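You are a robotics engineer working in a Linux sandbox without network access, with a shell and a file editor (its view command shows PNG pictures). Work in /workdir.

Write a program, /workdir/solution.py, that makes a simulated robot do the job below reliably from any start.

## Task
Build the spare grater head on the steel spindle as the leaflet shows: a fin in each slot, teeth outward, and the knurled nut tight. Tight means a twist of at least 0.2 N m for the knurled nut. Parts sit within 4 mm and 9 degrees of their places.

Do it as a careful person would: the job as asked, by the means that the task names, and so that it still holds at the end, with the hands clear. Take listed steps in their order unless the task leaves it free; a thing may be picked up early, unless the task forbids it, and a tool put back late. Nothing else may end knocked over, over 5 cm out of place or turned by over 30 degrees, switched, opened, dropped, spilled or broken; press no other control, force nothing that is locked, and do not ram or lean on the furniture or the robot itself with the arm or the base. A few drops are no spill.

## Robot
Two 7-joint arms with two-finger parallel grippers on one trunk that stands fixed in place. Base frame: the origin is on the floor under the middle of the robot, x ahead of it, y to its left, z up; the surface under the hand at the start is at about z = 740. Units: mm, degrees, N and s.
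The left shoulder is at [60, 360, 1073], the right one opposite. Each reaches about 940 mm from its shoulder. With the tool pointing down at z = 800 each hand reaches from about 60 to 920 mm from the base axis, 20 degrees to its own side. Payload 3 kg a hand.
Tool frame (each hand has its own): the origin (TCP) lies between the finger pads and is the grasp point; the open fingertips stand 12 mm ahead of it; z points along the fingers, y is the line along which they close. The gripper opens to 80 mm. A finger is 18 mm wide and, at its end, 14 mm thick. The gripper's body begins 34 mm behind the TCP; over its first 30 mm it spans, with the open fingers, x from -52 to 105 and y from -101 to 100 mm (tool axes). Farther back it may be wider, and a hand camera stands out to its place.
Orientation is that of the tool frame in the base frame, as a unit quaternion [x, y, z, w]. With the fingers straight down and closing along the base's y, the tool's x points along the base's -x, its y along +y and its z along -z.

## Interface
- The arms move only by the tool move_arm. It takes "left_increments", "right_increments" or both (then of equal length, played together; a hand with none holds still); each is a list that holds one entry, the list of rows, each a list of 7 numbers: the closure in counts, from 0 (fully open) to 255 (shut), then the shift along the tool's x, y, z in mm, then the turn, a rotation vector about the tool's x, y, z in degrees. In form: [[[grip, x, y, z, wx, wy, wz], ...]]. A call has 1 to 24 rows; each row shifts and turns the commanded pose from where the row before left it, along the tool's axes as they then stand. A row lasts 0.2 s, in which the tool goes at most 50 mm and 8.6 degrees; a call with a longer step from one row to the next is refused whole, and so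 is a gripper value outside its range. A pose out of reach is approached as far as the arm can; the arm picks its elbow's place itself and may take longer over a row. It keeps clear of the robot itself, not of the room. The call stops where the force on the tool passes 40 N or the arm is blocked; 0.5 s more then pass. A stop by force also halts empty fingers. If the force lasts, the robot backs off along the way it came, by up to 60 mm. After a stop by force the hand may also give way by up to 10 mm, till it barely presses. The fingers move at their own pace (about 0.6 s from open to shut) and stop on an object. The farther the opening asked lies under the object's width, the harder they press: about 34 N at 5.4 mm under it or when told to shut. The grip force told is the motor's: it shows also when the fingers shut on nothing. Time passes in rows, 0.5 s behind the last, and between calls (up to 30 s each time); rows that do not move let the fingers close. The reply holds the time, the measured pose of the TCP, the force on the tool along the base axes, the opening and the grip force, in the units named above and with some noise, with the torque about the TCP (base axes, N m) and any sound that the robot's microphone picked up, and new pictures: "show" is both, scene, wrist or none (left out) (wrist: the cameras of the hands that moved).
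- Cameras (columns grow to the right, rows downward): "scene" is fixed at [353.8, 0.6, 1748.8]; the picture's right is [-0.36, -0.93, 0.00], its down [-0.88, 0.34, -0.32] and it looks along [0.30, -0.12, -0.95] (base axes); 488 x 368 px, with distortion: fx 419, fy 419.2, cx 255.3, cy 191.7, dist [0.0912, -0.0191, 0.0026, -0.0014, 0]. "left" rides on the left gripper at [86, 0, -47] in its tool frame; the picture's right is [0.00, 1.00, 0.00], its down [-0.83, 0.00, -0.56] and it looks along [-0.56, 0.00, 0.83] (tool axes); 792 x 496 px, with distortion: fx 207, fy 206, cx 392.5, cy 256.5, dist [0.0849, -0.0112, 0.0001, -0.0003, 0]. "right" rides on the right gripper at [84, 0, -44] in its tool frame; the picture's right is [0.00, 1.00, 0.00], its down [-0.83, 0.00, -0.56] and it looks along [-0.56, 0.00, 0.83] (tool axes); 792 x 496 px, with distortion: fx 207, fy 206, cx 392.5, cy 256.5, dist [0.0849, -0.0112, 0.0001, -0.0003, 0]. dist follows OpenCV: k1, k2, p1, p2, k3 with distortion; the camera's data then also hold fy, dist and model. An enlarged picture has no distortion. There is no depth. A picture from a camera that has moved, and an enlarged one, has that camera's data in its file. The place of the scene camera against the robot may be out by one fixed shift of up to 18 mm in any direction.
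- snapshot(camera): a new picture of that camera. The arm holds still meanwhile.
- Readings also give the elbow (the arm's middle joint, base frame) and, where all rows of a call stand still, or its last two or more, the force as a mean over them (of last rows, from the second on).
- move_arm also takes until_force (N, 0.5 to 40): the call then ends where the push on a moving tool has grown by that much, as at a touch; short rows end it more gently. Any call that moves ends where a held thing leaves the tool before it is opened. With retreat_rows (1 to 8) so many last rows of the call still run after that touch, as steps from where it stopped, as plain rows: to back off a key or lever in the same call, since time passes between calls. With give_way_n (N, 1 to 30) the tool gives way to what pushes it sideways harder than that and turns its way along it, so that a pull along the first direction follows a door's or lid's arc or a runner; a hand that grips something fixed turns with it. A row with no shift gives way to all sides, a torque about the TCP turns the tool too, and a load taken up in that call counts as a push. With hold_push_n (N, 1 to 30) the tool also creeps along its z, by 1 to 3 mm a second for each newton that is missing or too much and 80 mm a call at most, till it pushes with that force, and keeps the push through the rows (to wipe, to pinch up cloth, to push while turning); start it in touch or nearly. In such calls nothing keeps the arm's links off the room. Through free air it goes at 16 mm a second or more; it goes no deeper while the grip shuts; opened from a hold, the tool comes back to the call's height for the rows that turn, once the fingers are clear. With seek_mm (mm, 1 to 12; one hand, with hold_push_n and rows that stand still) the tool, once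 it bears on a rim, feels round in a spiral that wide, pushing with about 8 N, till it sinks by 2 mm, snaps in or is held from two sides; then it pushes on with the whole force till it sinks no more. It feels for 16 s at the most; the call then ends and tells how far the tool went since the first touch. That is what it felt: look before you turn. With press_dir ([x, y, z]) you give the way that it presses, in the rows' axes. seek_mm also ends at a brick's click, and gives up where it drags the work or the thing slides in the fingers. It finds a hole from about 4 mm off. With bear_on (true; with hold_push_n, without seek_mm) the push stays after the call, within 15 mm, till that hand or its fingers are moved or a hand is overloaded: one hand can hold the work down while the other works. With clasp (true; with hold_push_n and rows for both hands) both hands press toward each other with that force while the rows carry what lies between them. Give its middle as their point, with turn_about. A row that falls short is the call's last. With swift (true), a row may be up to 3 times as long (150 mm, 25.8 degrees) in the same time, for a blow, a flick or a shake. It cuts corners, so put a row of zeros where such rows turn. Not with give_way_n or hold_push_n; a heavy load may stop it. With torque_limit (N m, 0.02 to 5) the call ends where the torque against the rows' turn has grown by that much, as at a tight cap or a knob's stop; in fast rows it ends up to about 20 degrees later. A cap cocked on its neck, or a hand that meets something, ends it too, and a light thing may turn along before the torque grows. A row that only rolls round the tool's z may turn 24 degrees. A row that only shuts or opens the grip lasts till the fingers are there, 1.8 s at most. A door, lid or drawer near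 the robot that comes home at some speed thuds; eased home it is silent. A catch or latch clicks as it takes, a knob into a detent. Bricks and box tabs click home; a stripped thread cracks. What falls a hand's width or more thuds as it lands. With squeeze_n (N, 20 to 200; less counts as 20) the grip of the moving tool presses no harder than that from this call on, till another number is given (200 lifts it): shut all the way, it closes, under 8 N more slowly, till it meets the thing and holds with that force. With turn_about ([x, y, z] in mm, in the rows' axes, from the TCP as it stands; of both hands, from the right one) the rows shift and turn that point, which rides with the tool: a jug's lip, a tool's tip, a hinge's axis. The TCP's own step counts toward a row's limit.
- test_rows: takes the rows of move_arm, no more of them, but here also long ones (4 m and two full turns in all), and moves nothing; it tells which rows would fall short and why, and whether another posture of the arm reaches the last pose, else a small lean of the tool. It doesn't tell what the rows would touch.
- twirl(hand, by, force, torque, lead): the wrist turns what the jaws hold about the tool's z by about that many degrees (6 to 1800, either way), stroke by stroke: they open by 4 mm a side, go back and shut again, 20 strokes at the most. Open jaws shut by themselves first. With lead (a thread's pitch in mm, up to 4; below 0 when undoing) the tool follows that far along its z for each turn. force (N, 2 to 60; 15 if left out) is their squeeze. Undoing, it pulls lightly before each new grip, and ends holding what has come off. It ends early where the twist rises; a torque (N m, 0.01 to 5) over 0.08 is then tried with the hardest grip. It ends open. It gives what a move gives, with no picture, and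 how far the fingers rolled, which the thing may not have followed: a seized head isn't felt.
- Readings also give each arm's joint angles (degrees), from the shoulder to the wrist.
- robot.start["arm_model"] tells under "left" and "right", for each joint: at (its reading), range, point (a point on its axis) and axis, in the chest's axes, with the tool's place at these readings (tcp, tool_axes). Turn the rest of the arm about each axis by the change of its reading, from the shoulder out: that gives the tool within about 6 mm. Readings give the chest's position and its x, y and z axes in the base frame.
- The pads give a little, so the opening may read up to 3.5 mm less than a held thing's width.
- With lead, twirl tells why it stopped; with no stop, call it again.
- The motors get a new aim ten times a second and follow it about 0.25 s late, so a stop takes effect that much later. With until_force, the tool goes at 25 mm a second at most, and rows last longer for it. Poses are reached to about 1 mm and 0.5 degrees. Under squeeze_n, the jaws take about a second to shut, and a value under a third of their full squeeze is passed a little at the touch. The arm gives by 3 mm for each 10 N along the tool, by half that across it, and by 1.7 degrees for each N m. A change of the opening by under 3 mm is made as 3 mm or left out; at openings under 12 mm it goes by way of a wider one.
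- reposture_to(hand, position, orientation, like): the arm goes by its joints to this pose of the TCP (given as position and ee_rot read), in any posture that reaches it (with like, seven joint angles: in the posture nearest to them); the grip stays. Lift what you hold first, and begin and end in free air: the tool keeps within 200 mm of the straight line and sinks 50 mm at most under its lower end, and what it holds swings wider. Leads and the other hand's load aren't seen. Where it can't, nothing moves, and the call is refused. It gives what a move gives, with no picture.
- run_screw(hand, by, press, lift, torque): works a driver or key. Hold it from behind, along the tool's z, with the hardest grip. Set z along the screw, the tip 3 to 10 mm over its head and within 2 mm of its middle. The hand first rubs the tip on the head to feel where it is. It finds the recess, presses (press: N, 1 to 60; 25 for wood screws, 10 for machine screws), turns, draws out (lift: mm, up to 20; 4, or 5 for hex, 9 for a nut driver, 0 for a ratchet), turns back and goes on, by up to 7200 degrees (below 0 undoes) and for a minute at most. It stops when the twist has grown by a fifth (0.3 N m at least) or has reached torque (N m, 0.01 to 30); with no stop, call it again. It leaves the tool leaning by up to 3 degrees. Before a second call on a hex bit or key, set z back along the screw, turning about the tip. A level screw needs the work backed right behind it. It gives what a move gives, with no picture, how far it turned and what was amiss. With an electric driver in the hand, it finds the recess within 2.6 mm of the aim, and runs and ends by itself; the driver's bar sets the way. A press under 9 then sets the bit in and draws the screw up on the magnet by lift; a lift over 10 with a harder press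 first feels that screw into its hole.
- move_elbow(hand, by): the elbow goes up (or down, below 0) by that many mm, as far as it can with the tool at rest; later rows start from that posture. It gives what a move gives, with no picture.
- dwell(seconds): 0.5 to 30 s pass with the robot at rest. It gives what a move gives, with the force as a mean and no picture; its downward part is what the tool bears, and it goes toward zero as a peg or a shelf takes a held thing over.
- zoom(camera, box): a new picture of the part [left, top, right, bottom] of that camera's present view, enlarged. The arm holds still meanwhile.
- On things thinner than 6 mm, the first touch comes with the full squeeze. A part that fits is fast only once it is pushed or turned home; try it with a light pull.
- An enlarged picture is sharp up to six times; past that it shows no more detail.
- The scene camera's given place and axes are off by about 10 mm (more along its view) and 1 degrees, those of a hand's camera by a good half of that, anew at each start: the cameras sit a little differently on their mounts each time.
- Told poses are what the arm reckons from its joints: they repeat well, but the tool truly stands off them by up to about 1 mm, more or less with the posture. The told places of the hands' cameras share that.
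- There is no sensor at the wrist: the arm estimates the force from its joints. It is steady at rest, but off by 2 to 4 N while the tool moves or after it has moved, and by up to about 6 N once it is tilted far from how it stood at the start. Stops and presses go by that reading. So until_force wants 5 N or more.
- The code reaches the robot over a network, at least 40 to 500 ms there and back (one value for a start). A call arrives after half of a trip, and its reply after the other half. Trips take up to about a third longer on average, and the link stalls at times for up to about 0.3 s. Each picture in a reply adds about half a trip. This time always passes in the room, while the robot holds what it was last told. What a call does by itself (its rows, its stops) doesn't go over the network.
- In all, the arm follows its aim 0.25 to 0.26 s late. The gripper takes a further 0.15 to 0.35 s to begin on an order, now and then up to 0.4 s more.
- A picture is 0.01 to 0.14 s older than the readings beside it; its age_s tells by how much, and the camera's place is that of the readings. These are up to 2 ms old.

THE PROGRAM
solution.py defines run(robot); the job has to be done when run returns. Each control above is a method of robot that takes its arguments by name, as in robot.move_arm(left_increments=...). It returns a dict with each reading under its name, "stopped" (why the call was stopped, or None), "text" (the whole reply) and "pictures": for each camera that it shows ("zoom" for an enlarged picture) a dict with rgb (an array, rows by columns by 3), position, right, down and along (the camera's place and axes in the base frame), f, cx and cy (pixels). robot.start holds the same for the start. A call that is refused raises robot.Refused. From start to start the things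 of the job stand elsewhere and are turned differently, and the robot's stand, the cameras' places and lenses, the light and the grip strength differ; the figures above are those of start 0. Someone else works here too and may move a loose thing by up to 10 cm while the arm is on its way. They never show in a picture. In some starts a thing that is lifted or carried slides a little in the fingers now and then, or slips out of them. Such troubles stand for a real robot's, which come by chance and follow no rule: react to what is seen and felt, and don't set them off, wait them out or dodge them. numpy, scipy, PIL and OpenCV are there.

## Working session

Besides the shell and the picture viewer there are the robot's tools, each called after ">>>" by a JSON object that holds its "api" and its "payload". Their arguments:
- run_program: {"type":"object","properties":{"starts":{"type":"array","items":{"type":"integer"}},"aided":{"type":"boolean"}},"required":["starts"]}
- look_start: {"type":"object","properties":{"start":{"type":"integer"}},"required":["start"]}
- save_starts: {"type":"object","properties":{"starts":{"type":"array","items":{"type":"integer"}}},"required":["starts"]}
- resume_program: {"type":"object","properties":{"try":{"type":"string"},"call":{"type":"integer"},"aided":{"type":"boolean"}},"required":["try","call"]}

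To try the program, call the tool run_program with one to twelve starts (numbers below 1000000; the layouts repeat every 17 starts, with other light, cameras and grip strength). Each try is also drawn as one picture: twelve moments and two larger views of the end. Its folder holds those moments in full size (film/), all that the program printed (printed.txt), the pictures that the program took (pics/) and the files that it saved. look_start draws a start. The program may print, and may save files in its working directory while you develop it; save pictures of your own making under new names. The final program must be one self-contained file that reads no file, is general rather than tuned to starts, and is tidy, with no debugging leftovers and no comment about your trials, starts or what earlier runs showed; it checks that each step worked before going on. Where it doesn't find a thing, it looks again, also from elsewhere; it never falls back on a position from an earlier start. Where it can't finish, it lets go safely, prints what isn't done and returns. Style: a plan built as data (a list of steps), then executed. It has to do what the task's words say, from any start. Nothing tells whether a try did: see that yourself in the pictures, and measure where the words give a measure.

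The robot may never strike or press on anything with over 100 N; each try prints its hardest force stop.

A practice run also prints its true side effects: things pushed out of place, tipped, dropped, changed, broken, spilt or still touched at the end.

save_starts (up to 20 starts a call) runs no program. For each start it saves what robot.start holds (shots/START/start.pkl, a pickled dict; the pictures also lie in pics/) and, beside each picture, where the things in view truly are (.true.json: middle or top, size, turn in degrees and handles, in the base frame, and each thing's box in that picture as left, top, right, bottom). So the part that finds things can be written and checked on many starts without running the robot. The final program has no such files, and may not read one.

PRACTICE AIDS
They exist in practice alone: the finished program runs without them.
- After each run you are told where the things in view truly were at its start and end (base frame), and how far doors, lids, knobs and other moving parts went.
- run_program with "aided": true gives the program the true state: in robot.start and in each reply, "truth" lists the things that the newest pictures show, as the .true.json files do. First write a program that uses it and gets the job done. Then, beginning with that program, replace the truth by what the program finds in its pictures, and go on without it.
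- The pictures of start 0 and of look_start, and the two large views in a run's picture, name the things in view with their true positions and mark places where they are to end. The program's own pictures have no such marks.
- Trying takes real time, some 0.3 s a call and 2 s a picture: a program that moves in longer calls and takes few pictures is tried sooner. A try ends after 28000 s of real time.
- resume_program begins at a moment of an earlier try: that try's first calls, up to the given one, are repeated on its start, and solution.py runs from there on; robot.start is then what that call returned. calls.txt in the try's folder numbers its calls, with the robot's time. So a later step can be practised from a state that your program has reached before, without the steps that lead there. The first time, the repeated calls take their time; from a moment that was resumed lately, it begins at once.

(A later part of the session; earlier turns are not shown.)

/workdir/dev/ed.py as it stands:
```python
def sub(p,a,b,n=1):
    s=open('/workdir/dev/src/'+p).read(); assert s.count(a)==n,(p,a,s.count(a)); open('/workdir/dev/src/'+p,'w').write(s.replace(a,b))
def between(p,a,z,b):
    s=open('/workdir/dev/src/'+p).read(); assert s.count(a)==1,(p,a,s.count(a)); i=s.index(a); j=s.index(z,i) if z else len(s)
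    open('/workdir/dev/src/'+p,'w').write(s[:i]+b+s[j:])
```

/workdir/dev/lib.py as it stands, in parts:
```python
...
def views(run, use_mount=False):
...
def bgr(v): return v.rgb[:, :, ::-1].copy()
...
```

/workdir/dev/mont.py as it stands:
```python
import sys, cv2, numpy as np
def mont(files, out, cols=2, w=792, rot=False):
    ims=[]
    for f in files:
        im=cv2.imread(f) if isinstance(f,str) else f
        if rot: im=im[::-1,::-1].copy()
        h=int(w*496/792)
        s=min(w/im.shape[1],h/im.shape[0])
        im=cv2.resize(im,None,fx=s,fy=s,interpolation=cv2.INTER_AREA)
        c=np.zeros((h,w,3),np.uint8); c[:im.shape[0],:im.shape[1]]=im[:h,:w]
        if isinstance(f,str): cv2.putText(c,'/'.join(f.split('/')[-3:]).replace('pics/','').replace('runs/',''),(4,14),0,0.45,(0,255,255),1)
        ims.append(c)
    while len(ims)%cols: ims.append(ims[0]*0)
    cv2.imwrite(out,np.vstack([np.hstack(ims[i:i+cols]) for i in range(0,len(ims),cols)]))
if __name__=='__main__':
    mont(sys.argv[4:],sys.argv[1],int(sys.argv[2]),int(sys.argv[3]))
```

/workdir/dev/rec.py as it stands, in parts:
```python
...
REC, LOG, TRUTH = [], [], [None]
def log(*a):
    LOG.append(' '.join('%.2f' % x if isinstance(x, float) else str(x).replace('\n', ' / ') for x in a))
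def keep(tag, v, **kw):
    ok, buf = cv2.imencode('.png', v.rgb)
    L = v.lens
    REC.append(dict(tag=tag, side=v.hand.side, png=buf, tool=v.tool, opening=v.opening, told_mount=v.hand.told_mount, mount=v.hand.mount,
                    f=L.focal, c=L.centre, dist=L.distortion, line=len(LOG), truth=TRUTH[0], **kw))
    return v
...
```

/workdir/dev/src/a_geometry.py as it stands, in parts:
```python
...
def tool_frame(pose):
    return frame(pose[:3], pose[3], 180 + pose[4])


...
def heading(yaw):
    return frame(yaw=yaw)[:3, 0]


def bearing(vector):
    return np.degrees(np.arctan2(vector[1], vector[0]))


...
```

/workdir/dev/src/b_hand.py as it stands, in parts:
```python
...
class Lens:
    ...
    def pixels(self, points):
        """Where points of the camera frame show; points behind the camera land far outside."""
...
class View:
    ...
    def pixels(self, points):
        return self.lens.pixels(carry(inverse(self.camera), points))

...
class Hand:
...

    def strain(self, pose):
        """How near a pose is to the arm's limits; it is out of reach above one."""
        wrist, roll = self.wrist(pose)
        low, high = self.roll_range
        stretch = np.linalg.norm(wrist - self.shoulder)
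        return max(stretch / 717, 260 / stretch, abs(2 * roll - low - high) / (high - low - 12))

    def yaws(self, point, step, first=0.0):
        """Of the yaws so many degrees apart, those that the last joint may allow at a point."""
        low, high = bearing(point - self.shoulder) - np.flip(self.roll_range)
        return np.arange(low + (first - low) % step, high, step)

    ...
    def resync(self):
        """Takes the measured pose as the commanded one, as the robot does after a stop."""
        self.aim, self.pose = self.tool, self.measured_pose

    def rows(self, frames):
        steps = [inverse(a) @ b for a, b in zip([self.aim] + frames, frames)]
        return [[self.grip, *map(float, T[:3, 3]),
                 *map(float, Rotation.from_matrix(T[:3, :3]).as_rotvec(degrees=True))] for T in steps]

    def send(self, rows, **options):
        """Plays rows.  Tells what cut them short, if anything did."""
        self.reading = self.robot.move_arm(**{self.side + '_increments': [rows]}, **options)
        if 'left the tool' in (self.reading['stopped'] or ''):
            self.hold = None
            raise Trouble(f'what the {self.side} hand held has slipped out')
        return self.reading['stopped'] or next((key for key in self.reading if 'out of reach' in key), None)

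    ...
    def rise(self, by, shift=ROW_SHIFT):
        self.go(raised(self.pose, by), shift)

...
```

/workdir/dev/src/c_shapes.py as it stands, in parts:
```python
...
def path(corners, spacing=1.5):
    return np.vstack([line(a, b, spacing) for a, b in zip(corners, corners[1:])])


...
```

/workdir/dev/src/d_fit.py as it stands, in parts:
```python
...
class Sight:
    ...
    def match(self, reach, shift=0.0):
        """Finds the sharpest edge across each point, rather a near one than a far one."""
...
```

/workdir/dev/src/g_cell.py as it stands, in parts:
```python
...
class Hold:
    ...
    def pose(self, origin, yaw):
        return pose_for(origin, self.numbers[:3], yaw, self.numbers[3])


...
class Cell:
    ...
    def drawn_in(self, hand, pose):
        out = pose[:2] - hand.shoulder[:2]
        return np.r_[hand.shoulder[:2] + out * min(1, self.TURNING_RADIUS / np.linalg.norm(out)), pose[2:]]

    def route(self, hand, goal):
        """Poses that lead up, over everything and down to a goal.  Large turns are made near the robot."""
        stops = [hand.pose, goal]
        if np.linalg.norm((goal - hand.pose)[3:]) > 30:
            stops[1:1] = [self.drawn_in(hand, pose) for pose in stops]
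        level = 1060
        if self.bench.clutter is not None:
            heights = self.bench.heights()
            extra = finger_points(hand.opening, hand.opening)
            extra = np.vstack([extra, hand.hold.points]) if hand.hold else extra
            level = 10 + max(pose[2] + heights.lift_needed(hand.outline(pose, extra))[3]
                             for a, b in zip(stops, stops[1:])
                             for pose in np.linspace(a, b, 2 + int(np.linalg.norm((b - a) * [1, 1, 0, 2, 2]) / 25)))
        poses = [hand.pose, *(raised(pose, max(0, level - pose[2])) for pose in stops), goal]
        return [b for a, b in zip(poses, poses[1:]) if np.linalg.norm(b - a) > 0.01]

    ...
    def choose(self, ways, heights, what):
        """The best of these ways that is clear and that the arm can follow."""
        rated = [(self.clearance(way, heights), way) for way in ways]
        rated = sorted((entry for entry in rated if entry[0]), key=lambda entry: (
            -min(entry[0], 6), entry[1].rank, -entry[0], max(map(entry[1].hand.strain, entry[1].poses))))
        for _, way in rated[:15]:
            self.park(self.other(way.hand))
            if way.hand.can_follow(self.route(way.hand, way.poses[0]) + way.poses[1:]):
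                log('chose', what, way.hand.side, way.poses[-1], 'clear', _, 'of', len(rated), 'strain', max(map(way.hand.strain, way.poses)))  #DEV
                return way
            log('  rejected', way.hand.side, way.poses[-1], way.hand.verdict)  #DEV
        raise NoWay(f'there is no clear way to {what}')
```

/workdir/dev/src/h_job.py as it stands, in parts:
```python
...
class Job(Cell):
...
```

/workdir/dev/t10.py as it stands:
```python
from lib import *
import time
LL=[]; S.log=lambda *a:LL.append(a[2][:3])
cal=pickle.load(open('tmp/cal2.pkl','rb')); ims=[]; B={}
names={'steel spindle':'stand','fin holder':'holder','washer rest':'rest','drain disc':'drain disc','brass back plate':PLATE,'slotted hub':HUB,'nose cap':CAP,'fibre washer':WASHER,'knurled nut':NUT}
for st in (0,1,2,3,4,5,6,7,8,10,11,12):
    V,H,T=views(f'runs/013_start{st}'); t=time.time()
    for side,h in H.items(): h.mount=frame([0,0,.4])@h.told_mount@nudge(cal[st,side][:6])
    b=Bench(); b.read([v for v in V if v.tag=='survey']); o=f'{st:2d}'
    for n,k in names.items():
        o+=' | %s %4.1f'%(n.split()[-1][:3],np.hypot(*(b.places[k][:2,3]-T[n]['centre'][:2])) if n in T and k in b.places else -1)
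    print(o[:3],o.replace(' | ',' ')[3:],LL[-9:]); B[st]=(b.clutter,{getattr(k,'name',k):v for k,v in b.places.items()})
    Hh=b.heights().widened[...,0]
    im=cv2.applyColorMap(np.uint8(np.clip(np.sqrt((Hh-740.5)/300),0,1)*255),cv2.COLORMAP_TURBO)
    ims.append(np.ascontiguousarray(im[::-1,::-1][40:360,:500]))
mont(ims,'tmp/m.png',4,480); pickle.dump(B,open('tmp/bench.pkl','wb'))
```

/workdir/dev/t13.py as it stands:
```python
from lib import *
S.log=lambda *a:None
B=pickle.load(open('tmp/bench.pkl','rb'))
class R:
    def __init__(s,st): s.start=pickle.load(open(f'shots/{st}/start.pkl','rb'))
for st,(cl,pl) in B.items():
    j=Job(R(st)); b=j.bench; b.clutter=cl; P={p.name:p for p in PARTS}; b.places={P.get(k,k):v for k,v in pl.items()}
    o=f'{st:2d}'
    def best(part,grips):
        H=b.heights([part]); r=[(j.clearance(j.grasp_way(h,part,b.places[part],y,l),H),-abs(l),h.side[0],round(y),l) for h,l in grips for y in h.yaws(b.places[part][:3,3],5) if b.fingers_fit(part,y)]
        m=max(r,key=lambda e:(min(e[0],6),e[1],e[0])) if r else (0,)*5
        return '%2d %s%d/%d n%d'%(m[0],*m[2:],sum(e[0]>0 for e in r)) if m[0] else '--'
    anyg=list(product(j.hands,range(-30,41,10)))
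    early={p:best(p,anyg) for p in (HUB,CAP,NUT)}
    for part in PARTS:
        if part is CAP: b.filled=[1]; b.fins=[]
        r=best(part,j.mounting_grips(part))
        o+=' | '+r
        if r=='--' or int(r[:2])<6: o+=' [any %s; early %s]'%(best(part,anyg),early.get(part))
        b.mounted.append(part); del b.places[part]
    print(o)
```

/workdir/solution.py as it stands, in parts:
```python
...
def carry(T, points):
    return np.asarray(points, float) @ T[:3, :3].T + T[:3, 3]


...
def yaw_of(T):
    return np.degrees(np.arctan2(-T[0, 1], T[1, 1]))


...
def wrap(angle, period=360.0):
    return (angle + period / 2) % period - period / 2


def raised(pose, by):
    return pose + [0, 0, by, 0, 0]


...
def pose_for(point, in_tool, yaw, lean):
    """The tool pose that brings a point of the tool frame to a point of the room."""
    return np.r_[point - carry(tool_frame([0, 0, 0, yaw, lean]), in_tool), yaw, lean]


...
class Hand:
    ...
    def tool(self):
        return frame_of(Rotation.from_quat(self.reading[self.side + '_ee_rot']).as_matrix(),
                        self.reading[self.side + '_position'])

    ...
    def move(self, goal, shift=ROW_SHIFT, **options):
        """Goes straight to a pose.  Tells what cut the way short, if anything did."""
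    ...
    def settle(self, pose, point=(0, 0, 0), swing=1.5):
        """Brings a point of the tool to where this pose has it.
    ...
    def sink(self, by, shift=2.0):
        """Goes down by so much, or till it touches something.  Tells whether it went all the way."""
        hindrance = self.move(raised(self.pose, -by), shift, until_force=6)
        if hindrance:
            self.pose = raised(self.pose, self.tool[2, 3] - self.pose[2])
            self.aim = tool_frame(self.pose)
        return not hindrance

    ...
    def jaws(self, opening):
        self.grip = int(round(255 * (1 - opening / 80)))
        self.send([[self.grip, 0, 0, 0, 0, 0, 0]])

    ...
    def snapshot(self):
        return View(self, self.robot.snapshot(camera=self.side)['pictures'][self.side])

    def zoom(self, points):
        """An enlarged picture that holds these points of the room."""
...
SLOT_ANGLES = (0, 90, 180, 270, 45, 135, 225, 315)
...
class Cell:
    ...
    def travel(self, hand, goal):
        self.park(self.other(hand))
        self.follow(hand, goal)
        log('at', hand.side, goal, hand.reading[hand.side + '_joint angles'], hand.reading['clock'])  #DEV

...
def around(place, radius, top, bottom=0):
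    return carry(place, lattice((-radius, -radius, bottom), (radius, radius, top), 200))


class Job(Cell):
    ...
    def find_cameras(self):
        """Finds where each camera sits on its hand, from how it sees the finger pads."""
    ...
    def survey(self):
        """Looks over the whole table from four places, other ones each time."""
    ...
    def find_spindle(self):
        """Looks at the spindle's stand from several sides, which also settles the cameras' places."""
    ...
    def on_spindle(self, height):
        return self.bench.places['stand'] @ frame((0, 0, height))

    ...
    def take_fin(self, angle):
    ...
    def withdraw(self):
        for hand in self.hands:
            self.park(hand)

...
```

View /workdir/tmp/m.png

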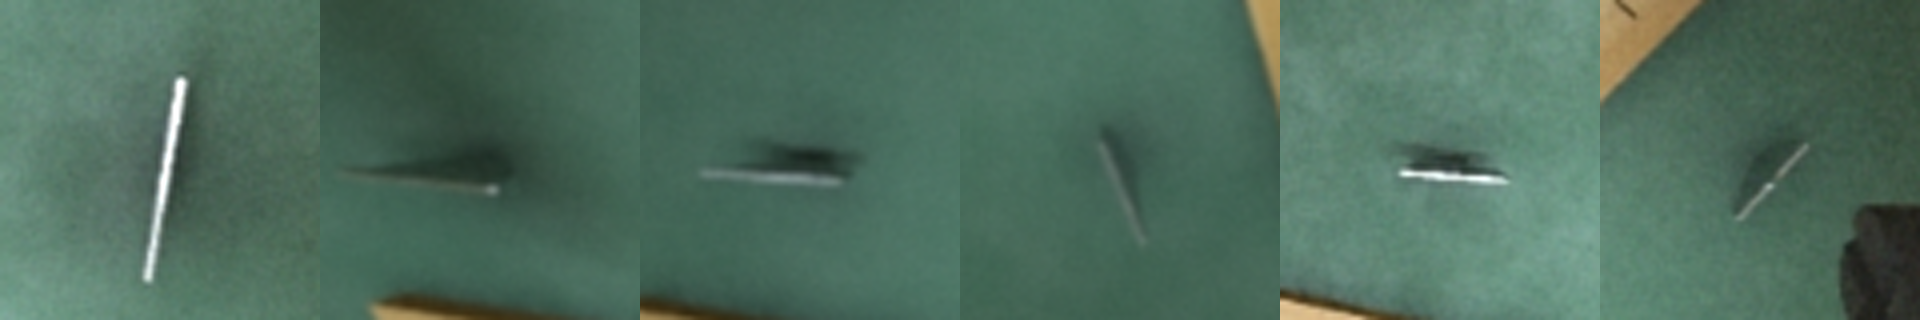

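```bash
cd /workdir/dev; export OMP_NUM_THREADS=1; python3 - <<'E'
from ed import *
between('b_hand.py','    def strain(self, pose):','    def yaws(','''    def bend(self, pose):
        """By how much the tool points down from the forearm.  Near nothing, the wrist may turn over."""
        arm = self.wrist(pose)[0] - self.shoulder
        out, stretch = heading(bearing(arm)), np.linalg.norm(arm)
        slope = np.arccos(min(1, (stretch ** 2 + 393 ** 2 - 327 ** 2) / (2 * 393 * stretch))) - np.arcsin(arm[2] / stretch)
        along = tool_frame(pose)[:3, 2]
        return np.degrees(np.arctan2(-along[2], along @ out) - slope) - 12

    def strain(self, pose):
        """How near a pose is to the arm's limits; it is out of reach above one."""
        wrist, roll = self.wrist(pose)
        low, high = self.roll_range
        stretch = np.linalg.norm(wrist - self.shoulder)
        return max(stretch / 717, 260 / stretch, 1.1 - self.bend(pose) / 120, abs(2 * roll - low - high) / (high - low - 12))

''')
sub('g_cell.py','''        return np.r_[hand.shoulder[:2] + out * min(1, self.TURNING_RADIUS / np.linalg.norm(out)), pose[2:]]''',
'''        return np.r_[hand.shoulder[:2] + out * min(1, self.TURNING_RADIUS / np.linalg.norm(out)), pose[2:4], 0]''')
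sub('g_cell.py','Large turns are made near the robot.','Large turns are made upright, near the robot.')
E
cd ..; cat > dev/t17.py <<'E'
from lib import *
import re
class R:
    def __init__(s,st): s.start=pickle.load(open(f'shots/{st}/start.pkl','rb'))
j=Job(R(0)); Hn={h.side:h for h in j.hands}; print(R(0).start['arm_model']['left']['range']); rows=[]
for f in glob.glob('runs/01[78]_start*/log.txt'):
    for l in open(f):
        m=re.match(r'at (\w+) \[(.*?)\] \[(.*?)\]',l)
        if m:
            p=np.array(m[2].split(),float); q=np.array(m[3].split(','),float)
            b=np.degrees(np.arctan2(np.sin(np.radians(q[5]))*np.cos(np.radians(q[4])),np.cos(np.radians(q[5]))))
            rows.append((Hn[m[1]].bend(p),b,q[4],q[5],p[4]))
r=np.array(rows); print(len(r),np.percentile(r[:,0]-r[:,1],[1,10,50,90,99])); print(r[np.argsort(r[:,0])][:14])
E
python3 dev/t17.py; python3 dev/t10.py >/dev/null; python3 dev/t13.py
```

```text
[[-164.0, 164.0], [-99.0, 99.0], [-164.0, 164.0], [6.0, 174.0], [-164.0, 164.0], [-33.0, 179.0], [-209.0, 119.0]]
210 [-21.37  -1.89  -0.27   0.23   1.41]
[[ -29.21  -10.49 -133.7    15.     38.  ]
 [ -29.04  -11.17 -131.8    16.5    38.  ]
 [ -20.13  -17.46  -46.6   -24.6   -20.2 ]
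 [ -18.18  -13.07  -60.    -24.9    38.  ]
 [  -8.56   13.07  121.1   -24.2    38.  ]
 [  -6.14    1.99  -82.     14.     44.03]
 [  -3.27   24.65  135.4   -32.8    38.  ]
 [  -3.27   26.97  140.5   -33.4    38.  ]
 [   2.34    6.29  -69.4    17.4    38.03]
 [   2.61    6.98  -54.1    11.8    37.79]
 [   3.18   -0.13   90.1    51.8    38.  ]
 [   3.85    6.74  -55.9    11.9    38.  ]
 [   7.31    8.41   81.1    43.7    38.  ]
 [   9.7    11.09  -40.7    14.5    38.  ]]
 0 | 16 r160/38 n32 | 10 r-25/38 n57 | -- [any --; early  2 l-10/-20 n2] | 16 r-25/0 n56 | 10 r-20/0 n11
 1 | 16 r-35/38 n124 | -- [any 10 r-10/0 n32; early 10 r-20/0 n46] | 10 r-65/0 n375 | 16 r-15/0 n159 | 10 r-45/0 n31
 2 | 16 l-135/38 n16 | 10 r-95/38 n47 | 10 r-25/0 n41 | 16 r-25/0 n108 | 10 r-100/0 n63
 3 |  4 r200/38 n3 [any 16 l-30/0 n70; early None] | 10 r-115/38 n14 | 10 r-20/0 n21 | 16 r155/10 n66 | 10 r-85/0 n63
 4 | 16 r135/38 n18 | 10 r-75/38 n93 | 10 r-15/0 n11 |  6 r-25/0 n19 | 10 r-105/0 n63
 5 | 16 l-130/38 n24 | 10 r-100/38 n93 | 10 r10/0 n135 | 16 r-25/0 n134 | 10 r-75/0 n127
 6 | 16 l-135/38 n25 | 10 r-65/38 n74 | 10 l165/10 n13 | 16 l-35/0 n100 | 10 r-100/0 n63
 7 | 16 r155/38 n9 | 10 r-110/38 n87 | 10 r-40/0 n78 |  4 r155/44 n1 [any  2 r155/40 n1; early None] | 10 r-100/0 n63
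 8 | 16 r135/38 n19 | 10 r-90/38 n76 | 10 r-100/0 n211 | 16 r-45/0 n133 |  6 r5/0 n2
10 | 16 l-130/38 n45 | 10 r-90/38 n34 | 10 r-60/0 n309 | 16 r-25/0 n84 |  6 r-45/0 n35
11 | 16 r-35/38 n87 |  6 l65/38 n6 | 10 r-45/0 n39 | 16 r0/0 n152 | 10 r-110/0 n63
12 | 16 r135/38 n29 | 10 r125/38 n17 | 10 r-20/10 n95 | 16 r-40/0 n150 | -- [any --; early  6 r-25/0 n12]
```

```bash
cd /workdir/dev; export OMP_NUM_THREADS=1; python3 - <<'E'
from ed import *
sub('b_hand.py',"1.1 - self.bend(pose) / 120","1 - self.bend(pose) / 150")
sub('g_cell.py','''-min(entry[0], 6), entry[1].rank, -entry[0], max(map(entry[1].hand.strain, entry[1].poses))))''',
'''-min(entry[0], 6), entry[1].rank, max(0.8, *map(entry[1].hand.strain, entry[1].poses)) - entry[0] / 200))''')
E
cat > x_drop.py <<'E'

def _run(robot):
    job = Job(robot); job.find_cameras(); job.survey(); job.find_spindle()
    job.bench.hub = job.on_spindle(72)
    rng = np.random.default_rng(int(job.bench.places['holder'][0, 3] * 100))
    for k, angle in enumerate(SLOT_ANGLES):
        try:
            hand = job.take_fin(angle); hold = hand.hold; job.bench.fins.remove(hold.thing)
            slot = job.slot(angle)
            goal = hold.pose(carry(slot, (0, 0, 50)), min(hand.yaws(slot[:3, 3], 360, yaw_of(slot) - hold.numbers[4])))
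            poses = []
            last = hand.pose
            for p in job.route(hand, goal):
                span = p - last; n = int(np.ceil(max(np.linalg.norm(span[:3]) / 45, np.linalg.norm(span[3:]) / 8, 1)))
                poses += list(np.linspace(last, p, n + 1)[1:]); last = p
            cut = 0 if k % 4 == 0 else int(rng.integers(1, min(20, max(2, len(poses) - 5))))
            poses = poses[:cut + 4]
            rows = hand.rows([tool_frame(p) for p in poses])
            for r in rows[cut:]: r[0] = 240
            hand.hold = None
            hand.send(rows); hand.resync(); hand.grip = 240
            robot.dwell(seconds=3)
            log('DROP', hold.thing, cut, poses[cut], hand.reading.get('heard'))
            hand.rise(40)
        except Trouble as t:
            log('T', t); [h.resync() for h in job.hands]; [setattr(h, 'hold', None) for h in job.hands]
    job.withdraw()
    job.survey()
    seen = {}
    for r in REC[-4:]:
        for t in r['truth'] or []:
            if t['name'] == 'toothed fin': seen[tuple(t['centre'])] = t
    for t in seen.values(): log('FIN', t['centre'], t['yaw'], t['tilt'], t['foot_top_z'])
E
cd ..; cat dev/src/*.py dev/rec.py dev/x_drop.py > solution.py
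```

```text
(no output)
```

>>> {"api": "run_program", "payload": {"starts": [7,16], "aided": true}}

```text
start 7: the program ran to its end; ended at 330 s after 268 calls; force stops 0; side effects: none; picture: runs/019_start7/film.png
truly, at the start (base frame, mm): brass back plate middle [819.0, 17.0, 760.0], turned 3.0 degrees; slotted hub middle [687.0, -353.0, 747.0], turned 97.0 degrees; toothed fin middle [528.0, 63.0, 772.0], turned -166.0 degrees; toothed fin middle [537.0, 26.0, 772.0], turned -166.0 degrees; toothed fin middle [547.0, -11.0, 772.0], turned -166.0 degrees; toothed fin middle [556.0, -48.0, 772.0], turned -166.0 degrees; toothed fin middle [565.0, -85.0, 772.0], turned -166.0 degrees; toothed fin middle [575.0, -122.0, 772.0], turned -166.0 degrees; toothed fin middle [584.0, -158.0, 772.0], turned -166.0 degrees; toothed fin middle [593.0, -195.0, 772.0], turned -166.0 degrees; nose cap middle [775.0, -236.0, 749.0], turned -135.0 degrees; fibre washer middle [745.0, 14.0, 759.0], turned 3.0 degrees; knurled nut middle [600.0, -269.0, 750.0], turned -121.0 degrees; perforated sleeve middle [645.0, 235.0, 769.0], turned 0.0 degrees; steel cup middle [605.0, 345.0, 757.0], turned 0.0 degrees; drain disc middle [775.0, 190.0, 755.0], turned 0.0 degrees
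truly, at the end (base frame, mm): brass back plate middle [819.0, 17.0, 760.0], turned 3.0 degrees; slotted hub middle [687.0, -353.0, 747.0], turned 97.0 degrees; toothed fin middle [487.0, 52.0, 747.0], turned 102.0 degrees; toothed fin middle [490.0, 4.0, 753.0], turned -163.0 degrees; toothed fin middle [538.0, -152.0, 741.0], turned 169.0 degrees; toothed fin middle [474.0, -78.0, 753.0], turned 176.0 degrees; toothed fin middle [575.0, -53.0, 755.0], turned 157.0 degrees; toothed fin middle [556.0, -199.0, 748.0], turned 104.0 degrees; toothed fin middle [591.0, -186.0, 756.0], turned -165.0 degrees; toothed fin middle [606.0, -169.0, 755.0], turned 156.0 degrees; nose cap middle [775.0, -236.0, 749.0], turned -135.0 degrees; fibre washer middle [745.0, 14.0, 759.0], turned 3.0 degrees; knurled nut middle [600.0, -269.0, 750.0], turned -121.0 degrees; steel spindle middle [735.0, -95.0, 825.0], turned -90.0 degrees; head leaflet middle [965.0, -321.0, 873.0], turned -87.0 degrees; steel cup middle [605.0, 345.0, 757.0], turned 0.0 degrees

start 16: the program ran to its end; ended at 346 s after 254 calls; force stops 0; side effects: none; picture: runs/019_start16/film.png
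truly, at the start (base frame, mm): brass back plate middle [831.0, 70.0, 760.0], turned -18.0 degrees; slotted hub middle [767.0, -222.0, 747.0], turned 175.0 degrees; toothed fin middle [658.0, 53.0, 772.0], turned 174.0 degrees; toothed fin middle [654.0, 15.0, 772.0], turned 174.0 degrees; toothed fin middle [650.0, -22.0, 772.0], turned 174.0 degrees; toothed fin middle [646.0, -60.0, 772.0], turned 174.0 degrees; toothed fin middle [642.0, -98.0, 772.0], turned 174.0 degrees; toothed fin middle [637.0, -136.0, 772.0], turned 174.0 degrees; toothed fin middle [633.0, -173.0, 772.0], turned 174.0 degrees; toothed fin middle [629.0, -211.0, 772.0], turned 174.0 degrees; nose cap middle [822.0, -146.0, 749.0], turned 66.0 degrees; fibre washer middle [760.0, 93.0, 759.0], turned -18.0 degrees; knurled nut middle [562.0, -97.0, 750.0], turned 38.0 degrees; perforated sleeve middle [695.0, 285.0, 769.0], turned 0.0 degrees; steel spindle middle [785.0, -45.0, 825.0], turned -90.0 degrees; fin holder middle [650.0, -80.0, 747.0], turned -96.0 degrees
truly, at the end (base frame, mm): brass back plate middle [831.0, 70.0, 760.0], turned -18.0 degrees; slotted hub middle [767.0, -222.0, 747.0], turned 175.0 degrees; toothed fin middle [444.0, 55.0, 741.0], turned -172.0 degrees; toothed fin middle [569.0, -43.0, 741.0], turned 83.0 degrees; toothed fin middle [536.0, -139.0, 741.0], turned -169.0 degrees; toothed fin middle [642.0, -90.0, 755.0], turned 174.0 degrees; toothed fin middle [531.0, -181.0, 753.0], turned -129.0 degrees; toothed fin middle [634.0, -166.0, 755.0], turned 173.0 degrees; toothed fin middle [609.0, -77.0, 741.0], turned 172.0 degrees; toothed fin middle [626.0, -212.0, 772.0], turned 175.0 degrees; nose cap middle [822.0, -146.0, 749.0], turned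 66.0 degrees; fibre washer middle [760.0, 93.0, 759.0], turned -18.0 degrees; knurled nut middle [562.0, -97.0, 750.0], turned 38.0 degrees; steel spindle middle [785.0, -45.0, 825.0], turned -90.0 degrees; head leaflet middle [992.0, -272.0, 873.0], turned -81.0 degrees; fin holder middle [650.0, -81.0, 747.0], turned -96.0 degrees
```

```bash
cd /workdir; export OMP_NUM_THREADS=1; grep -h '^DROP\|^FIN\|^T ' runs/019_start7/log.txt runs/019_start16/log.txt | cut -c1-120; cat > dev/t16.py <<'E'
from lib import *
ims=[]
for run in ('runs/019_start7','runs/019_start16'):
    V,H,T=views(run,True)
    for v in [v for v in V if v.tag=='survey'][-4:]:
        v.hand.mount=v.rec['mount']
        g=np.stack(np.meshgrid(np.arange(700,420,-.7),np.arange(110,-250,-.7),[742],indexing='ij'),-1)[:,:,0]
        ims.append(cv2.remap(bgr(v),v.pixels(g.reshape(-1,3)).reshape(*g.shape[:2],2).astype(np.float32),None,cv2.INTER_CUBIC))
cv2.imwrite('tmp/m.png',np.vstack([np.hstack(ims[:4]),np.hstack(ims[4:])]))
E
python3 dev/t16.py
```

```text
DROP 7 0 [ 584.04 -198.31  836.79   14.18    0.  ] None
DROP 0 15 [516.35  71.11 951.67 -67.7    0.  ] thud
DROP 6 2 [ 575.1  -161.    912.42   14.32    0.  ] thud
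DROP 5 7 [ 556.14 -147.77  951.43   36.86    0.  ] thud
DROP 4 0 [556.79 -87.67 836.05  14.21   0.  ] None
DROP 3 5 [520.34 -78.6  950.88   6.72   0.  ] None
DROP 2 6 [514.11 -74.49 951.02  22.25   0.  ] thud
DROP 1 4 [502.65   4.8  952.57  14.15   0.  ] thud
FIN [487.0, 52.0, 747.0] 102.00 108 [735.0, 759.0]
FIN [490.0, 4.0, 753.0] -163.00 84 [737.0, 769.0]
FIN [538.0, -152.0, 741.0] 169.00 90 [740.0, 741.0]
FIN [474.0, -78.0, 753.0] 176.00 74 [733.0, 774.0]
FIN [575.0, -53.0, 755.0] 157.00 90 [754.0, 755.0]
FIN [556.0, -199.0, 748.0] 104.00 110 [734.0, 762.0]
FIN [591.0, -186.0, 756.0] -165.00 89 [754.0, 758.0]
FIN [606.0, -169.0, 755.0] 156.00 90 [754.0, 755.0]
DROP 7 0 [ 620.69 -210.84  841.37   -6.33    6.  ] None
DROP 6 18 [626.25 -88.82 954.51 -90.13   2.02] thud
DROP 5 1 [ 627.82 -135.01  876.02   -6.36    0.  ] None
DROP 4 12 [ 557.25 -150.24  952.3    45.48    0.  ] thud
DROP 3 0 [636.85 -59.14 840.64  -6.66   6.  ] None
DROP 2 6 [527.   -89.02 951.93  -6.48   0.  ] thud
DROP 1 4 [612.23  -6.29 952.69  -6.45   0.  ] thud
DROP 0 8 [502.39 -50.42 952.05  -6.4    0.  ] thud
FIN [444.0, 55.0, 741.0] -172.00 90 [740.0, 741.0]
FIN [569.0, -43.0, 741.0] 83.00 90 [740.0, 741.0]
FIN [536.0, -139.0, 741.0] -169.00 90 [740.0, 741.0]
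FIN [642.0, -90.0, 755.0] 174.00 90 [754.0, 755.0]
FIN [531.0, -181.0, 753.0] -129.00 84 [737.0, 769.0]
FIN [634.0, -166.0, 755.0] 173.00 90 [754.0, 755.0]
FIN [609.0, -77.0, 741.0] 172.00 90 [740.0, 741.0]
FIN [626.0, -212.0, 772.0] 175.00 5 [743.0, 801.0]
```

View /workdir/tmp/m.png

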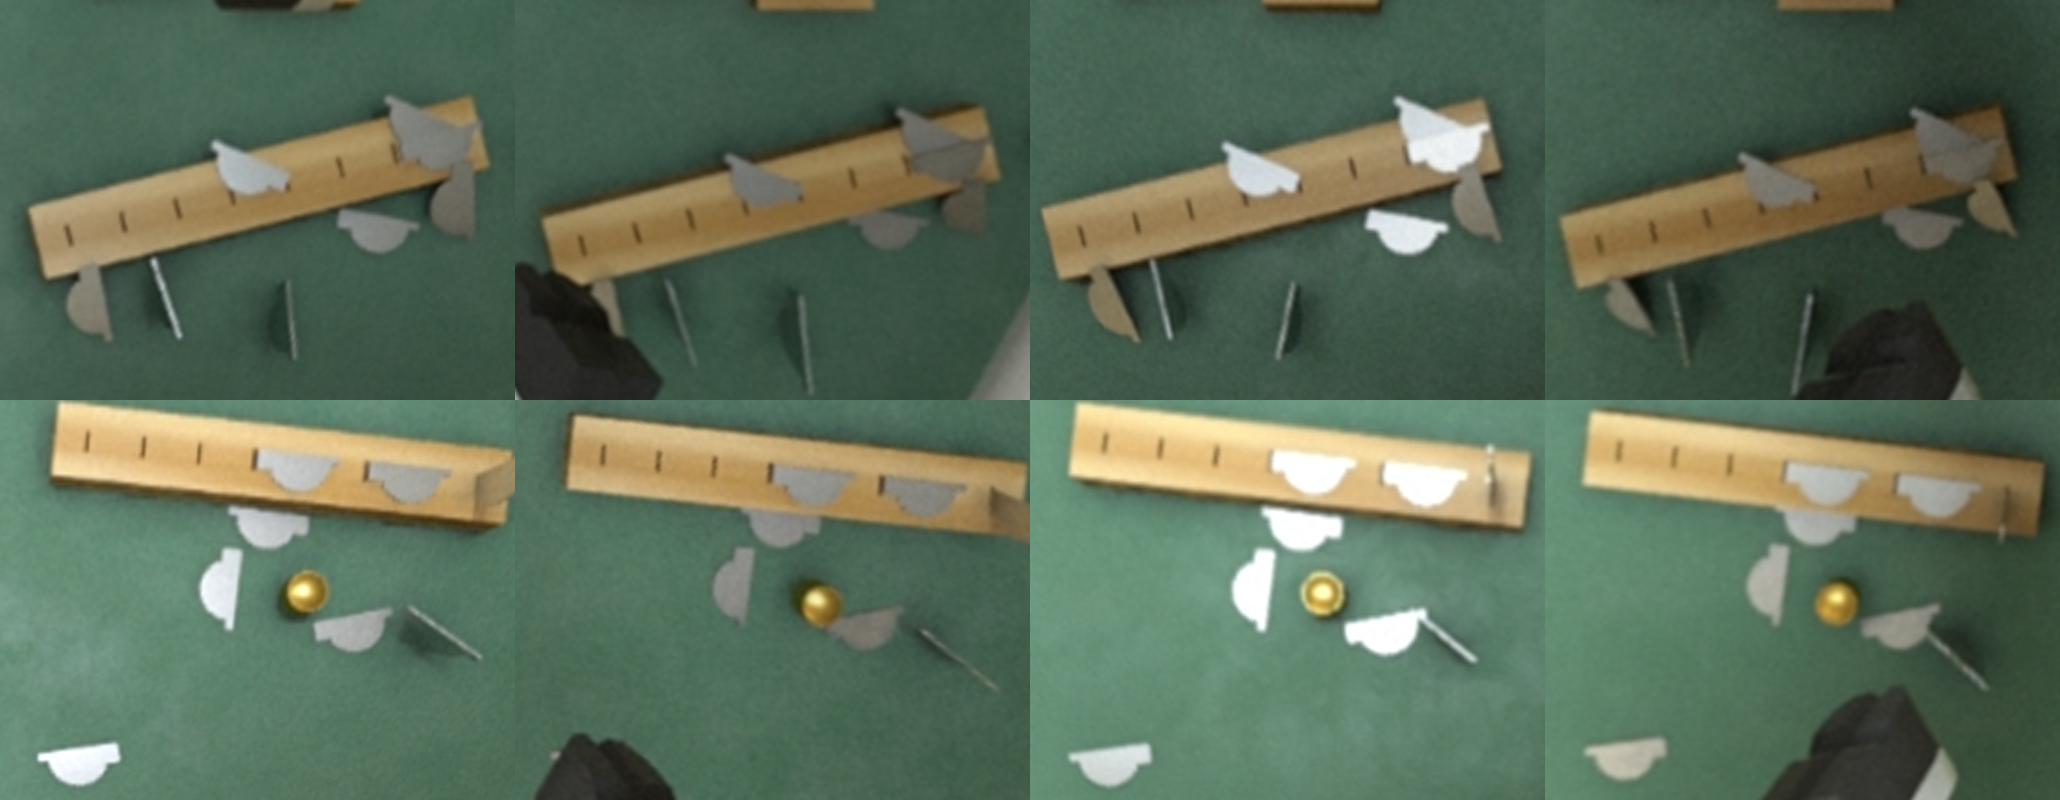

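```bash
cd /workdir; tail -3 runs/019_start16/calls.txt; cat > dev/x_head.py <<'E'

class Resumed:
    def __init__(s, r, st):
        s.r = r; base = pickle.load(open(f'/workdir/shots/{st}/start.pkl', 'rb'))
        s.start = {**base, **{k: v for k, v in r.start.items() if k != 'pictures'}, 'pictures': {}}
    def __getattr__(s, k): return getattr(s.r, k)
def resumed_job(robot, st, run):
    job = Job(Resumed(robot, st))
    for r in pickle.load(open(f'/workdir/runs/{run}/rec.pkl', 'rb')):
        job.hands[r['side'] == 'left'].mount = r['mount']
    return job
def true_fins(robot, cam):
    return [t for t in robot.snapshot(camera=cam)['truth'] if t['name'] == 'toothed fin']
def nearest_fin(robot, hand, p):
    t = min(true_fins(robot, hand.side), key=lambda t: np.linalg.norm(np.subtract(t['centre'], p)))
    return t['centre'], t['yaw'], t['tilt'], t['foot_top_z']
E
cat > dev/x_pinch.py <<'E'

def _run(robot):
    job = resumed_job(robot, 16, '019_start16'); job.survey()
    hand = job.hands[1]
    c, yaw = np.array([444., 55, 741]), -172
    for lean, up, press in ((0, 0.0, 0), (0, 0.0, 3), (0, 0.7, 0), (30, 0, 0), (45, 0, 0)):
        c, yaw, tilt, _ = nearest_fin(robot, hand, c); c = np.array(c)
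        if c[2] > 743: log('gone', c); break
        y = wrap(yaw + 90, 180)
        pose = pose_for(np.r_[c[:2], 752], (-7 * (lean > 0), 0, 12), y, lean)
        hand.jaws(36); job.travel(hand, raised(pose, 20)); hand.settle(pose)
        hand.sink(20, shift=1)
        log('touch', lean, hand.tool[:3, 3], hand.reading['left_wrist_force'])
        if up: hand.rise(up)
        if press: hand.move(raised(hand.pose, -1))
        hand.jaws(0); log('  shut', hand.opening, hand.reading['left_gripper_force'], hand.reading['left_wrist_force'])
        h = hand.move(raised(hand.pose, 30), 5)
        log('  lifted', h, hand.opening, nearest_fin(robot, hand, c))
        keep('pinch', hand.zoom(around(hand.tool, 35, 20, -10)))
        hand.move(raised(hand.pose, -28), 5); hand.jaws(40); hand.rise(60)
E
cat dev/src/*.py dev/rec.py dev/x_head.py dev/x_pinch.py > solution.py
```

```text
252 343.7 s move_arm
253 345.3 s move_arm
254 345.5 s snapshot
```

>>> {"api": "resume_program", "payload": {"try": "019_start16", "call": 254, "aided": true}}

```text
start 16: the program ran to its end; ended at 510 s after 120 calls; force stops 0; side effects: none; picture: runs/020_start16/film.png
truly, at the start (base frame, mm): brass back plate middle [831.0, 70.0, 760.0], turned -18.0 degrees; slotted hub middle [767.0, -222.0, 747.0], turned 175.0 degrees; toothed fin middle [658.0, 53.0, 772.0], turned 174.0 degrees; toothed fin middle [654.0, 15.0, 772.0], turned 174.0 degrees; toothed fin middle [650.0, -22.0, 772.0], turned 174.0 degrees; toothed fin middle [646.0, -60.0, 772.0], turned 174.0 degrees; toothed fin middle [642.0, -98.0, 772.0], turned 174.0 degrees; toothed fin middle [637.0, -136.0, 772.0], turned 174.0 degrees; toothed fin middle [633.0, -173.0, 772.0], turned 174.0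 degrees; toothed fin middle [629.0, -211.0, 772.0], turned 174.0 degrees; nose cap middle [822.0, -146.0, 749.0], turned 66.0 degrees; fibre washer middle [760.0, 93.0, 759.0], turned -18.0 degrees; knurled nut middle [562.0, -97.0, 750.0], turned 38.0 degrees; perforated sleeve middle [695.0, 285.0, 769.0], turned 0.0 degrees; steel spindle middle [785.0, -45.0, 825.0], turned -90.0 degrees; fin holder middle [650.0, -80.0, 747.0], turned -96.0 degrees
truly, at the end (base frame, mm): brass back plate middle [831.0, 70.0, 760.0], turned -18.0 degrees; slotted hub middle [767.0, -222.0, 747.0], turned 175.0 degrees; toothed fin middle [550.0, -24.0, 741.0], turned -51.0 degrees; toothed fin middle [573.0, -46.0, 741.0], turned 83.0 degrees; toothed fin middle [536.0, -139.0, 741.0], turned -169.0 degrees; toothed fin middle [642.0, -90.0, 755.0], turned 174.0 degrees; toothed fin middle [531.0, -181.0, 753.0], turned -129.0 degrees; toothed fin middle [634.0, -166.0, 755.0], turned 173.0 degrees; toothed fin middle [609.0, -77.0, 741.0], turned 172.0 degrees; toothed fin middle [626.0, -212.0, 772.0], turned 175.0 degrees; nose cap middle [822.0, -146.0, 749.0], turned 66.0 degrees; fibre washer middle [760.0, 93.0, 759.0], turned -18.0 degrees; knurled nut middle [562.0, -97.0, 750.0], turned 38.0 degrees; fin holder middle [650.0, -81.0, 747.0], turned -96.0 degrees; steel spindle middle [785.0, -45.0, 825.0], turned -90.0 degrees; washer rest middle [798.0, 81.0, 749.0], turned -108.0 degrees
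```

```bash
cd /workdir; export OMP_NUM_THREADS=1; grep '^touch\|^  shut\|^  lifted\|^gone\|CRASH\|!!' runs/020_start16/log.txt | cut -c1-200; python3 - <<'E'
import sys; sys.path.insert(0,'dev')
from lib import *
V,H,T=views('runs/020_start16',True)
mont([bgr(v) for v in V if v.tag=='pinch'],'tmp/m.png',3,600)
E
```

```text
touch 0 [444.7  55.2 752.7] [0.0, 0.7, -0.6]
  shut 0.00 24.20 [-0.1, 0.5, -0.7]
  lifted None 0.00 ([550.0, -24.0, 741.0], -51.0, 90, [740.0, 741.0])
touch 0 [551.3 -24.9 754.1] [0.6, 0.3, -0.2]
  shut 0.00 25.10 [-0.4, 0.6, 3.0]
  lifted None 0.00 ([551.0, -24.0, 741.0], -51.0, 90, [740.0, 741.0])
touch 0 [551.6 -23.7 754. ] [-0.2, 1.5, -0.8]
  shut 0.00 24.90 [-0.2, 1.6, -0.7]
  lifted None 0.00 ([550.0, -24.0, 741.0], -51.0, 90, [740.0, 741.0])
touch 30 [550.4 -24.  756.7] [-1.4, 2.7, 0.7]
  shut 0.00 24.90 [-1.5, 2.3, 0.6]
  lifted None 0.00 ([550.0, -24.0, 741.0], -51.0, 90, [740.0, 741.0])
touch 45 [553.7 -21.8 756.5] [-1.6, 1.0, 1.8]
  shut 0.00 25.10 [-1.9, 1.5, 1.1]
  lifted None 0.00 ([550.0, -24.0, 741.0], -51.0, 90, [740.0, 741.0])
```

View /workdir/tmp/m.png

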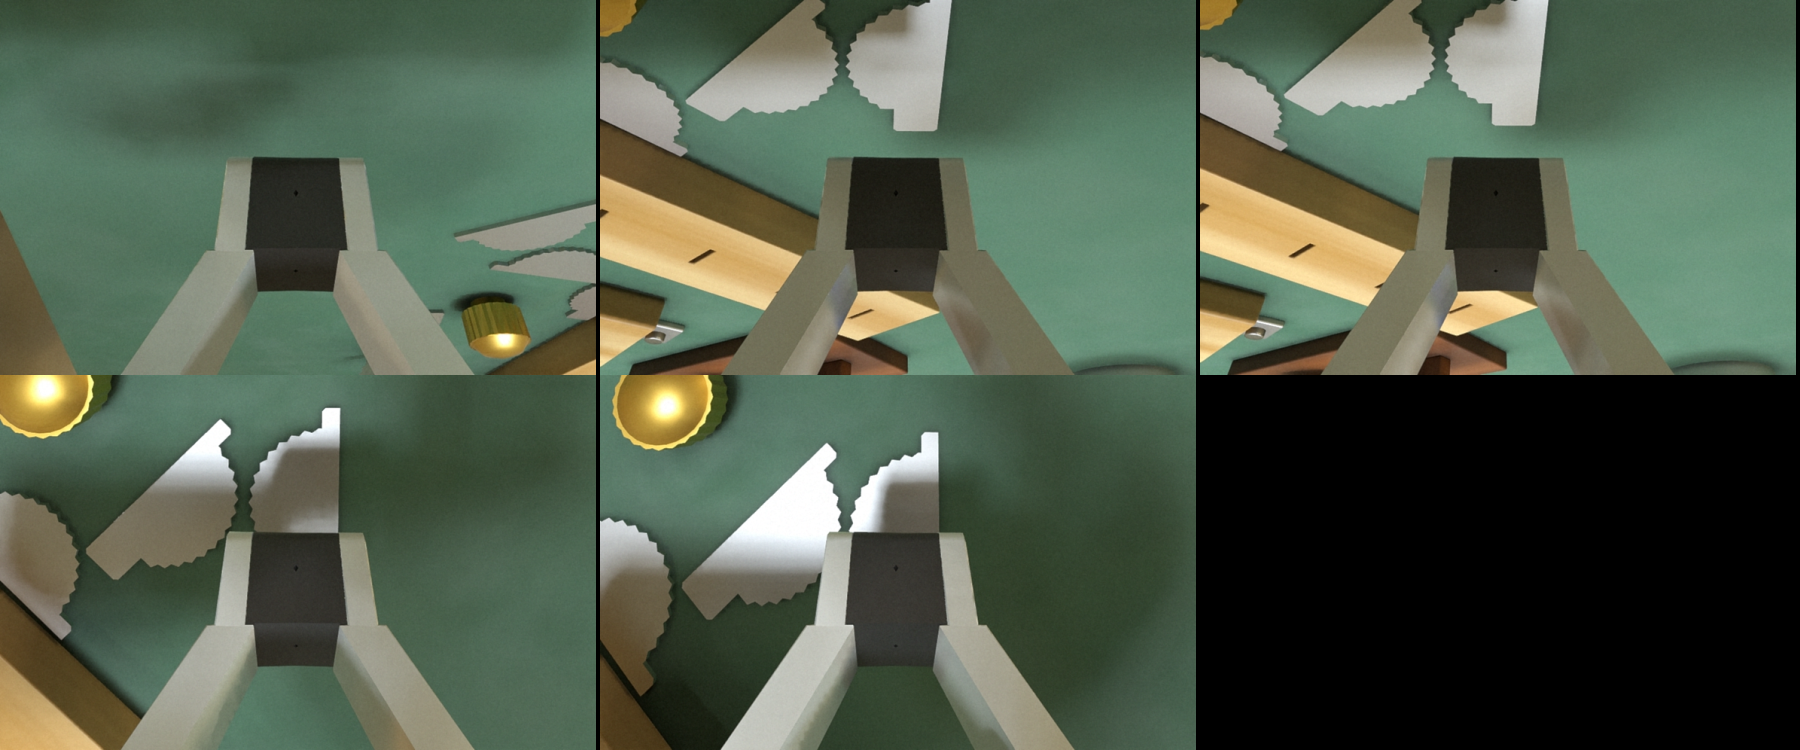

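```bash
cd /workdir; cat > dev/x_pinch.py <<'E'

def _run(robot):
    job = resumed_job(robot, 16, '019_start16'); job.survey()
    for hand, c, lean, push, across, under in ((job.hands[1], (444, 55, 741), 0, 8, True, 2), (job.hands[1], (569, -43, 741), 0, 8, False, 2),
                                        (job.hands[0], (642, -90, 755), 30, 8, True, 2), (job.hands[0], (536, -139, 741), 12, 8, True, 2)):
        side = hand.side
        job.travel(hand, np.r_[c[:2], 900, 0, 0])
        c, yaw, tilt, _ = nearest_fin(robot, hand, c); c = np.array(c)
        y = wrap(yaw + 90 * across + (10 if side == 'left' else -20), 180) - (10 if side == 'left' else -20); width = 25.8 if across else 56
        pose = pose_for(np.r_[c[:2], c[2] + 8], (-7 * (lean > 0), 0, 12), y, lean)
        hand.jaws(width + 8); job.travel(hand, raised(pose, 20)); hand.settle(pose)
        hand.sink(20, shift=1)
        log('touch', lean, hand.tool[:3, 3], hand.reading[side + '_wrist_force'])
        down = [float(v) for v in -hand.tool[2, :3]]
        hand.send([[hand.grip, 0, 0, 0, 0, 0, 0]] * 6, hold_push_n=push, press_dir=down)
        log('  shut pressed', hand.tool[:3, 3], hand.reading[side + '_wrist_force'])
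        keep('pinch', hand.zoom(around(hand.tool, 35, 20, -10)))
        hand.grip = int(round(255 * (1 - (width - under) / 80)))
        hand.send([[hand.grip, 0, 0, 0, 0, 0, 0]] * 8, hold_push_n=push, press_dir=down, squeeze_n=20)
        log('  shut', hand.opening, hand.reading[side + '_gripper_force'], hand.tool[:3, 3], hand.reading[side + '_wrist_force'])
        hand.resync()
        try: h = hand.move(raised(hand.pose, 30), 5)
        except Trouble as t: h = str(t); hand.resync()
        log('  lifted', h, hand.opening, nearest_fin(robot, hand, c))
        keep('pinch', hand.zoom(around(hand.tool, 35, 20, -10)))
        hand.move(raised(hand.pose, -28), 5); hand.jaws(width + 10); hand.rise(60)
E
cat dev/src/*.py dev/rec.py dev/x_head.py dev/x_pinch.py > solution.py
```

```text
(no output)
```

>>> {"api": "resume_program", "payload": {"try": "019_start16", "call": 254, "aided": true}}

```text
start 16: the program ran to its end; ended at 492 s after 94 calls; force stops 0; side effects: gh rack is still touched; picture: runs/021_start16/film.png
truly, at the start (base frame, mm): brass back plate middle [831.0, 70.0, 760.0], turned -18.0 degrees; slotted hub middle [767.0, -222.0, 747.0], turned 175.0 degrees; toothed fin middle [658.0, 53.0, 772.0], turned 174.0 degrees; toothed fin middle [654.0, 15.0, 772.0], turned 174.0 degrees; toothed fin middle [650.0, -22.0, 772.0], turned 174.0 degrees; toothed fin middle [646.0, -60.0, 772.0], turned 174.0 degrees; toothed fin middle [642.0, -98.0, 772.0], turned 174.0 degrees; toothed fin middle [637.0, -136.0, 772.0], turned 174.0 degrees; toothed fin middle [633.0, -173.0, 772.0], turned 174.0 degrees; toothed fin middle [629.0, -211.0, 772.0], turned 174.0 degrees; nose cap middle [822.0, -146.0, 749.0], turned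 66.0 degrees; fibre washer middle [760.0, 93.0, 759.0], turned -18.0 degrees; knurled nut middle [562.0, -97.0, 750.0], turned 38.0 degrees; perforated sleeve middle [695.0, 285.0, 769.0], turned 0.0 degrees; steel spindle middle [785.0, -45.0, 825.0], turned -90.0 degrees; fin holder middle [650.0, -80.0, 747.0], turned -96.0 degrees
truly, at the end (base frame, mm): brass back plate middle [831.0, 70.0, 760.0], turned -18.0 degrees; slotted hub middle [767.0, -222.0, 747.0], turned 175.0 degrees; toothed fin middle [444.0, 54.0, 741.0], turned -172.0 degrees; toothed fin middle [570.0, -43.0, 741.0], turned 85.0 degrees; toothed fin middle [536.0, -139.0, 741.0], turned -169.0 degrees; toothed fin middle [643.0, -108.0, 755.0], turned -156.0 degrees; toothed fin middle [531.0, -181.0, 753.0], turned -129.0 degrees; toothed fin middle [634.0, -166.0, 755.0], turned 173.0 degrees; toothed fin middle [607.0, -77.0, 741.0], turned 173.0 degrees; toothed fin middle [626.0, -212.0, 772.0], turned 175.0 degrees; nose cap middle [822.0, -146.0, 749.0], turned 66.0 degrees; fibre washer middle [760.0, 93.0, 759.0], turned -18.0 degrees; knurled nut middle [562.0, -97.0, 750.0], turned 38.0 degrees; fin holder middle [650.0, -81.0, 747.0], turned -96.0 degrees; steel spindle middle [785.0, -45.0, 825.0], turned -90.0 degrees; washer rest middle [798.0, 81.0, 749.0], turned -108.0 degrees
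Traceback (most recent call last):
  File "solution.py", line 1363, in run
    try: _run(Spy(robot))
         ~~~~^^^^^^^^^^^^
  File "solution.py", line 1402, in _run
    hand.send([[hand.grip, 0, 0, 0, 0, 0, 0]] * 8, hold_push_n=push, press_dir=down, squeeze_n=20)
    ~~~~~~~~~^^^^^^^^^^^^^^^^^^^^^^^^^^^^^^^^^^^^^^^^^^^^^^^^^^^^^^^^^^^^^^^^^^^^^^^^^^^^^^^^^^^^^
  File "solution.py", line 264, in send
    raise Trouble(f'what the {self.side} hand held has slipped out')
<run_path>.Trouble: what the right hand held has slipped out
```

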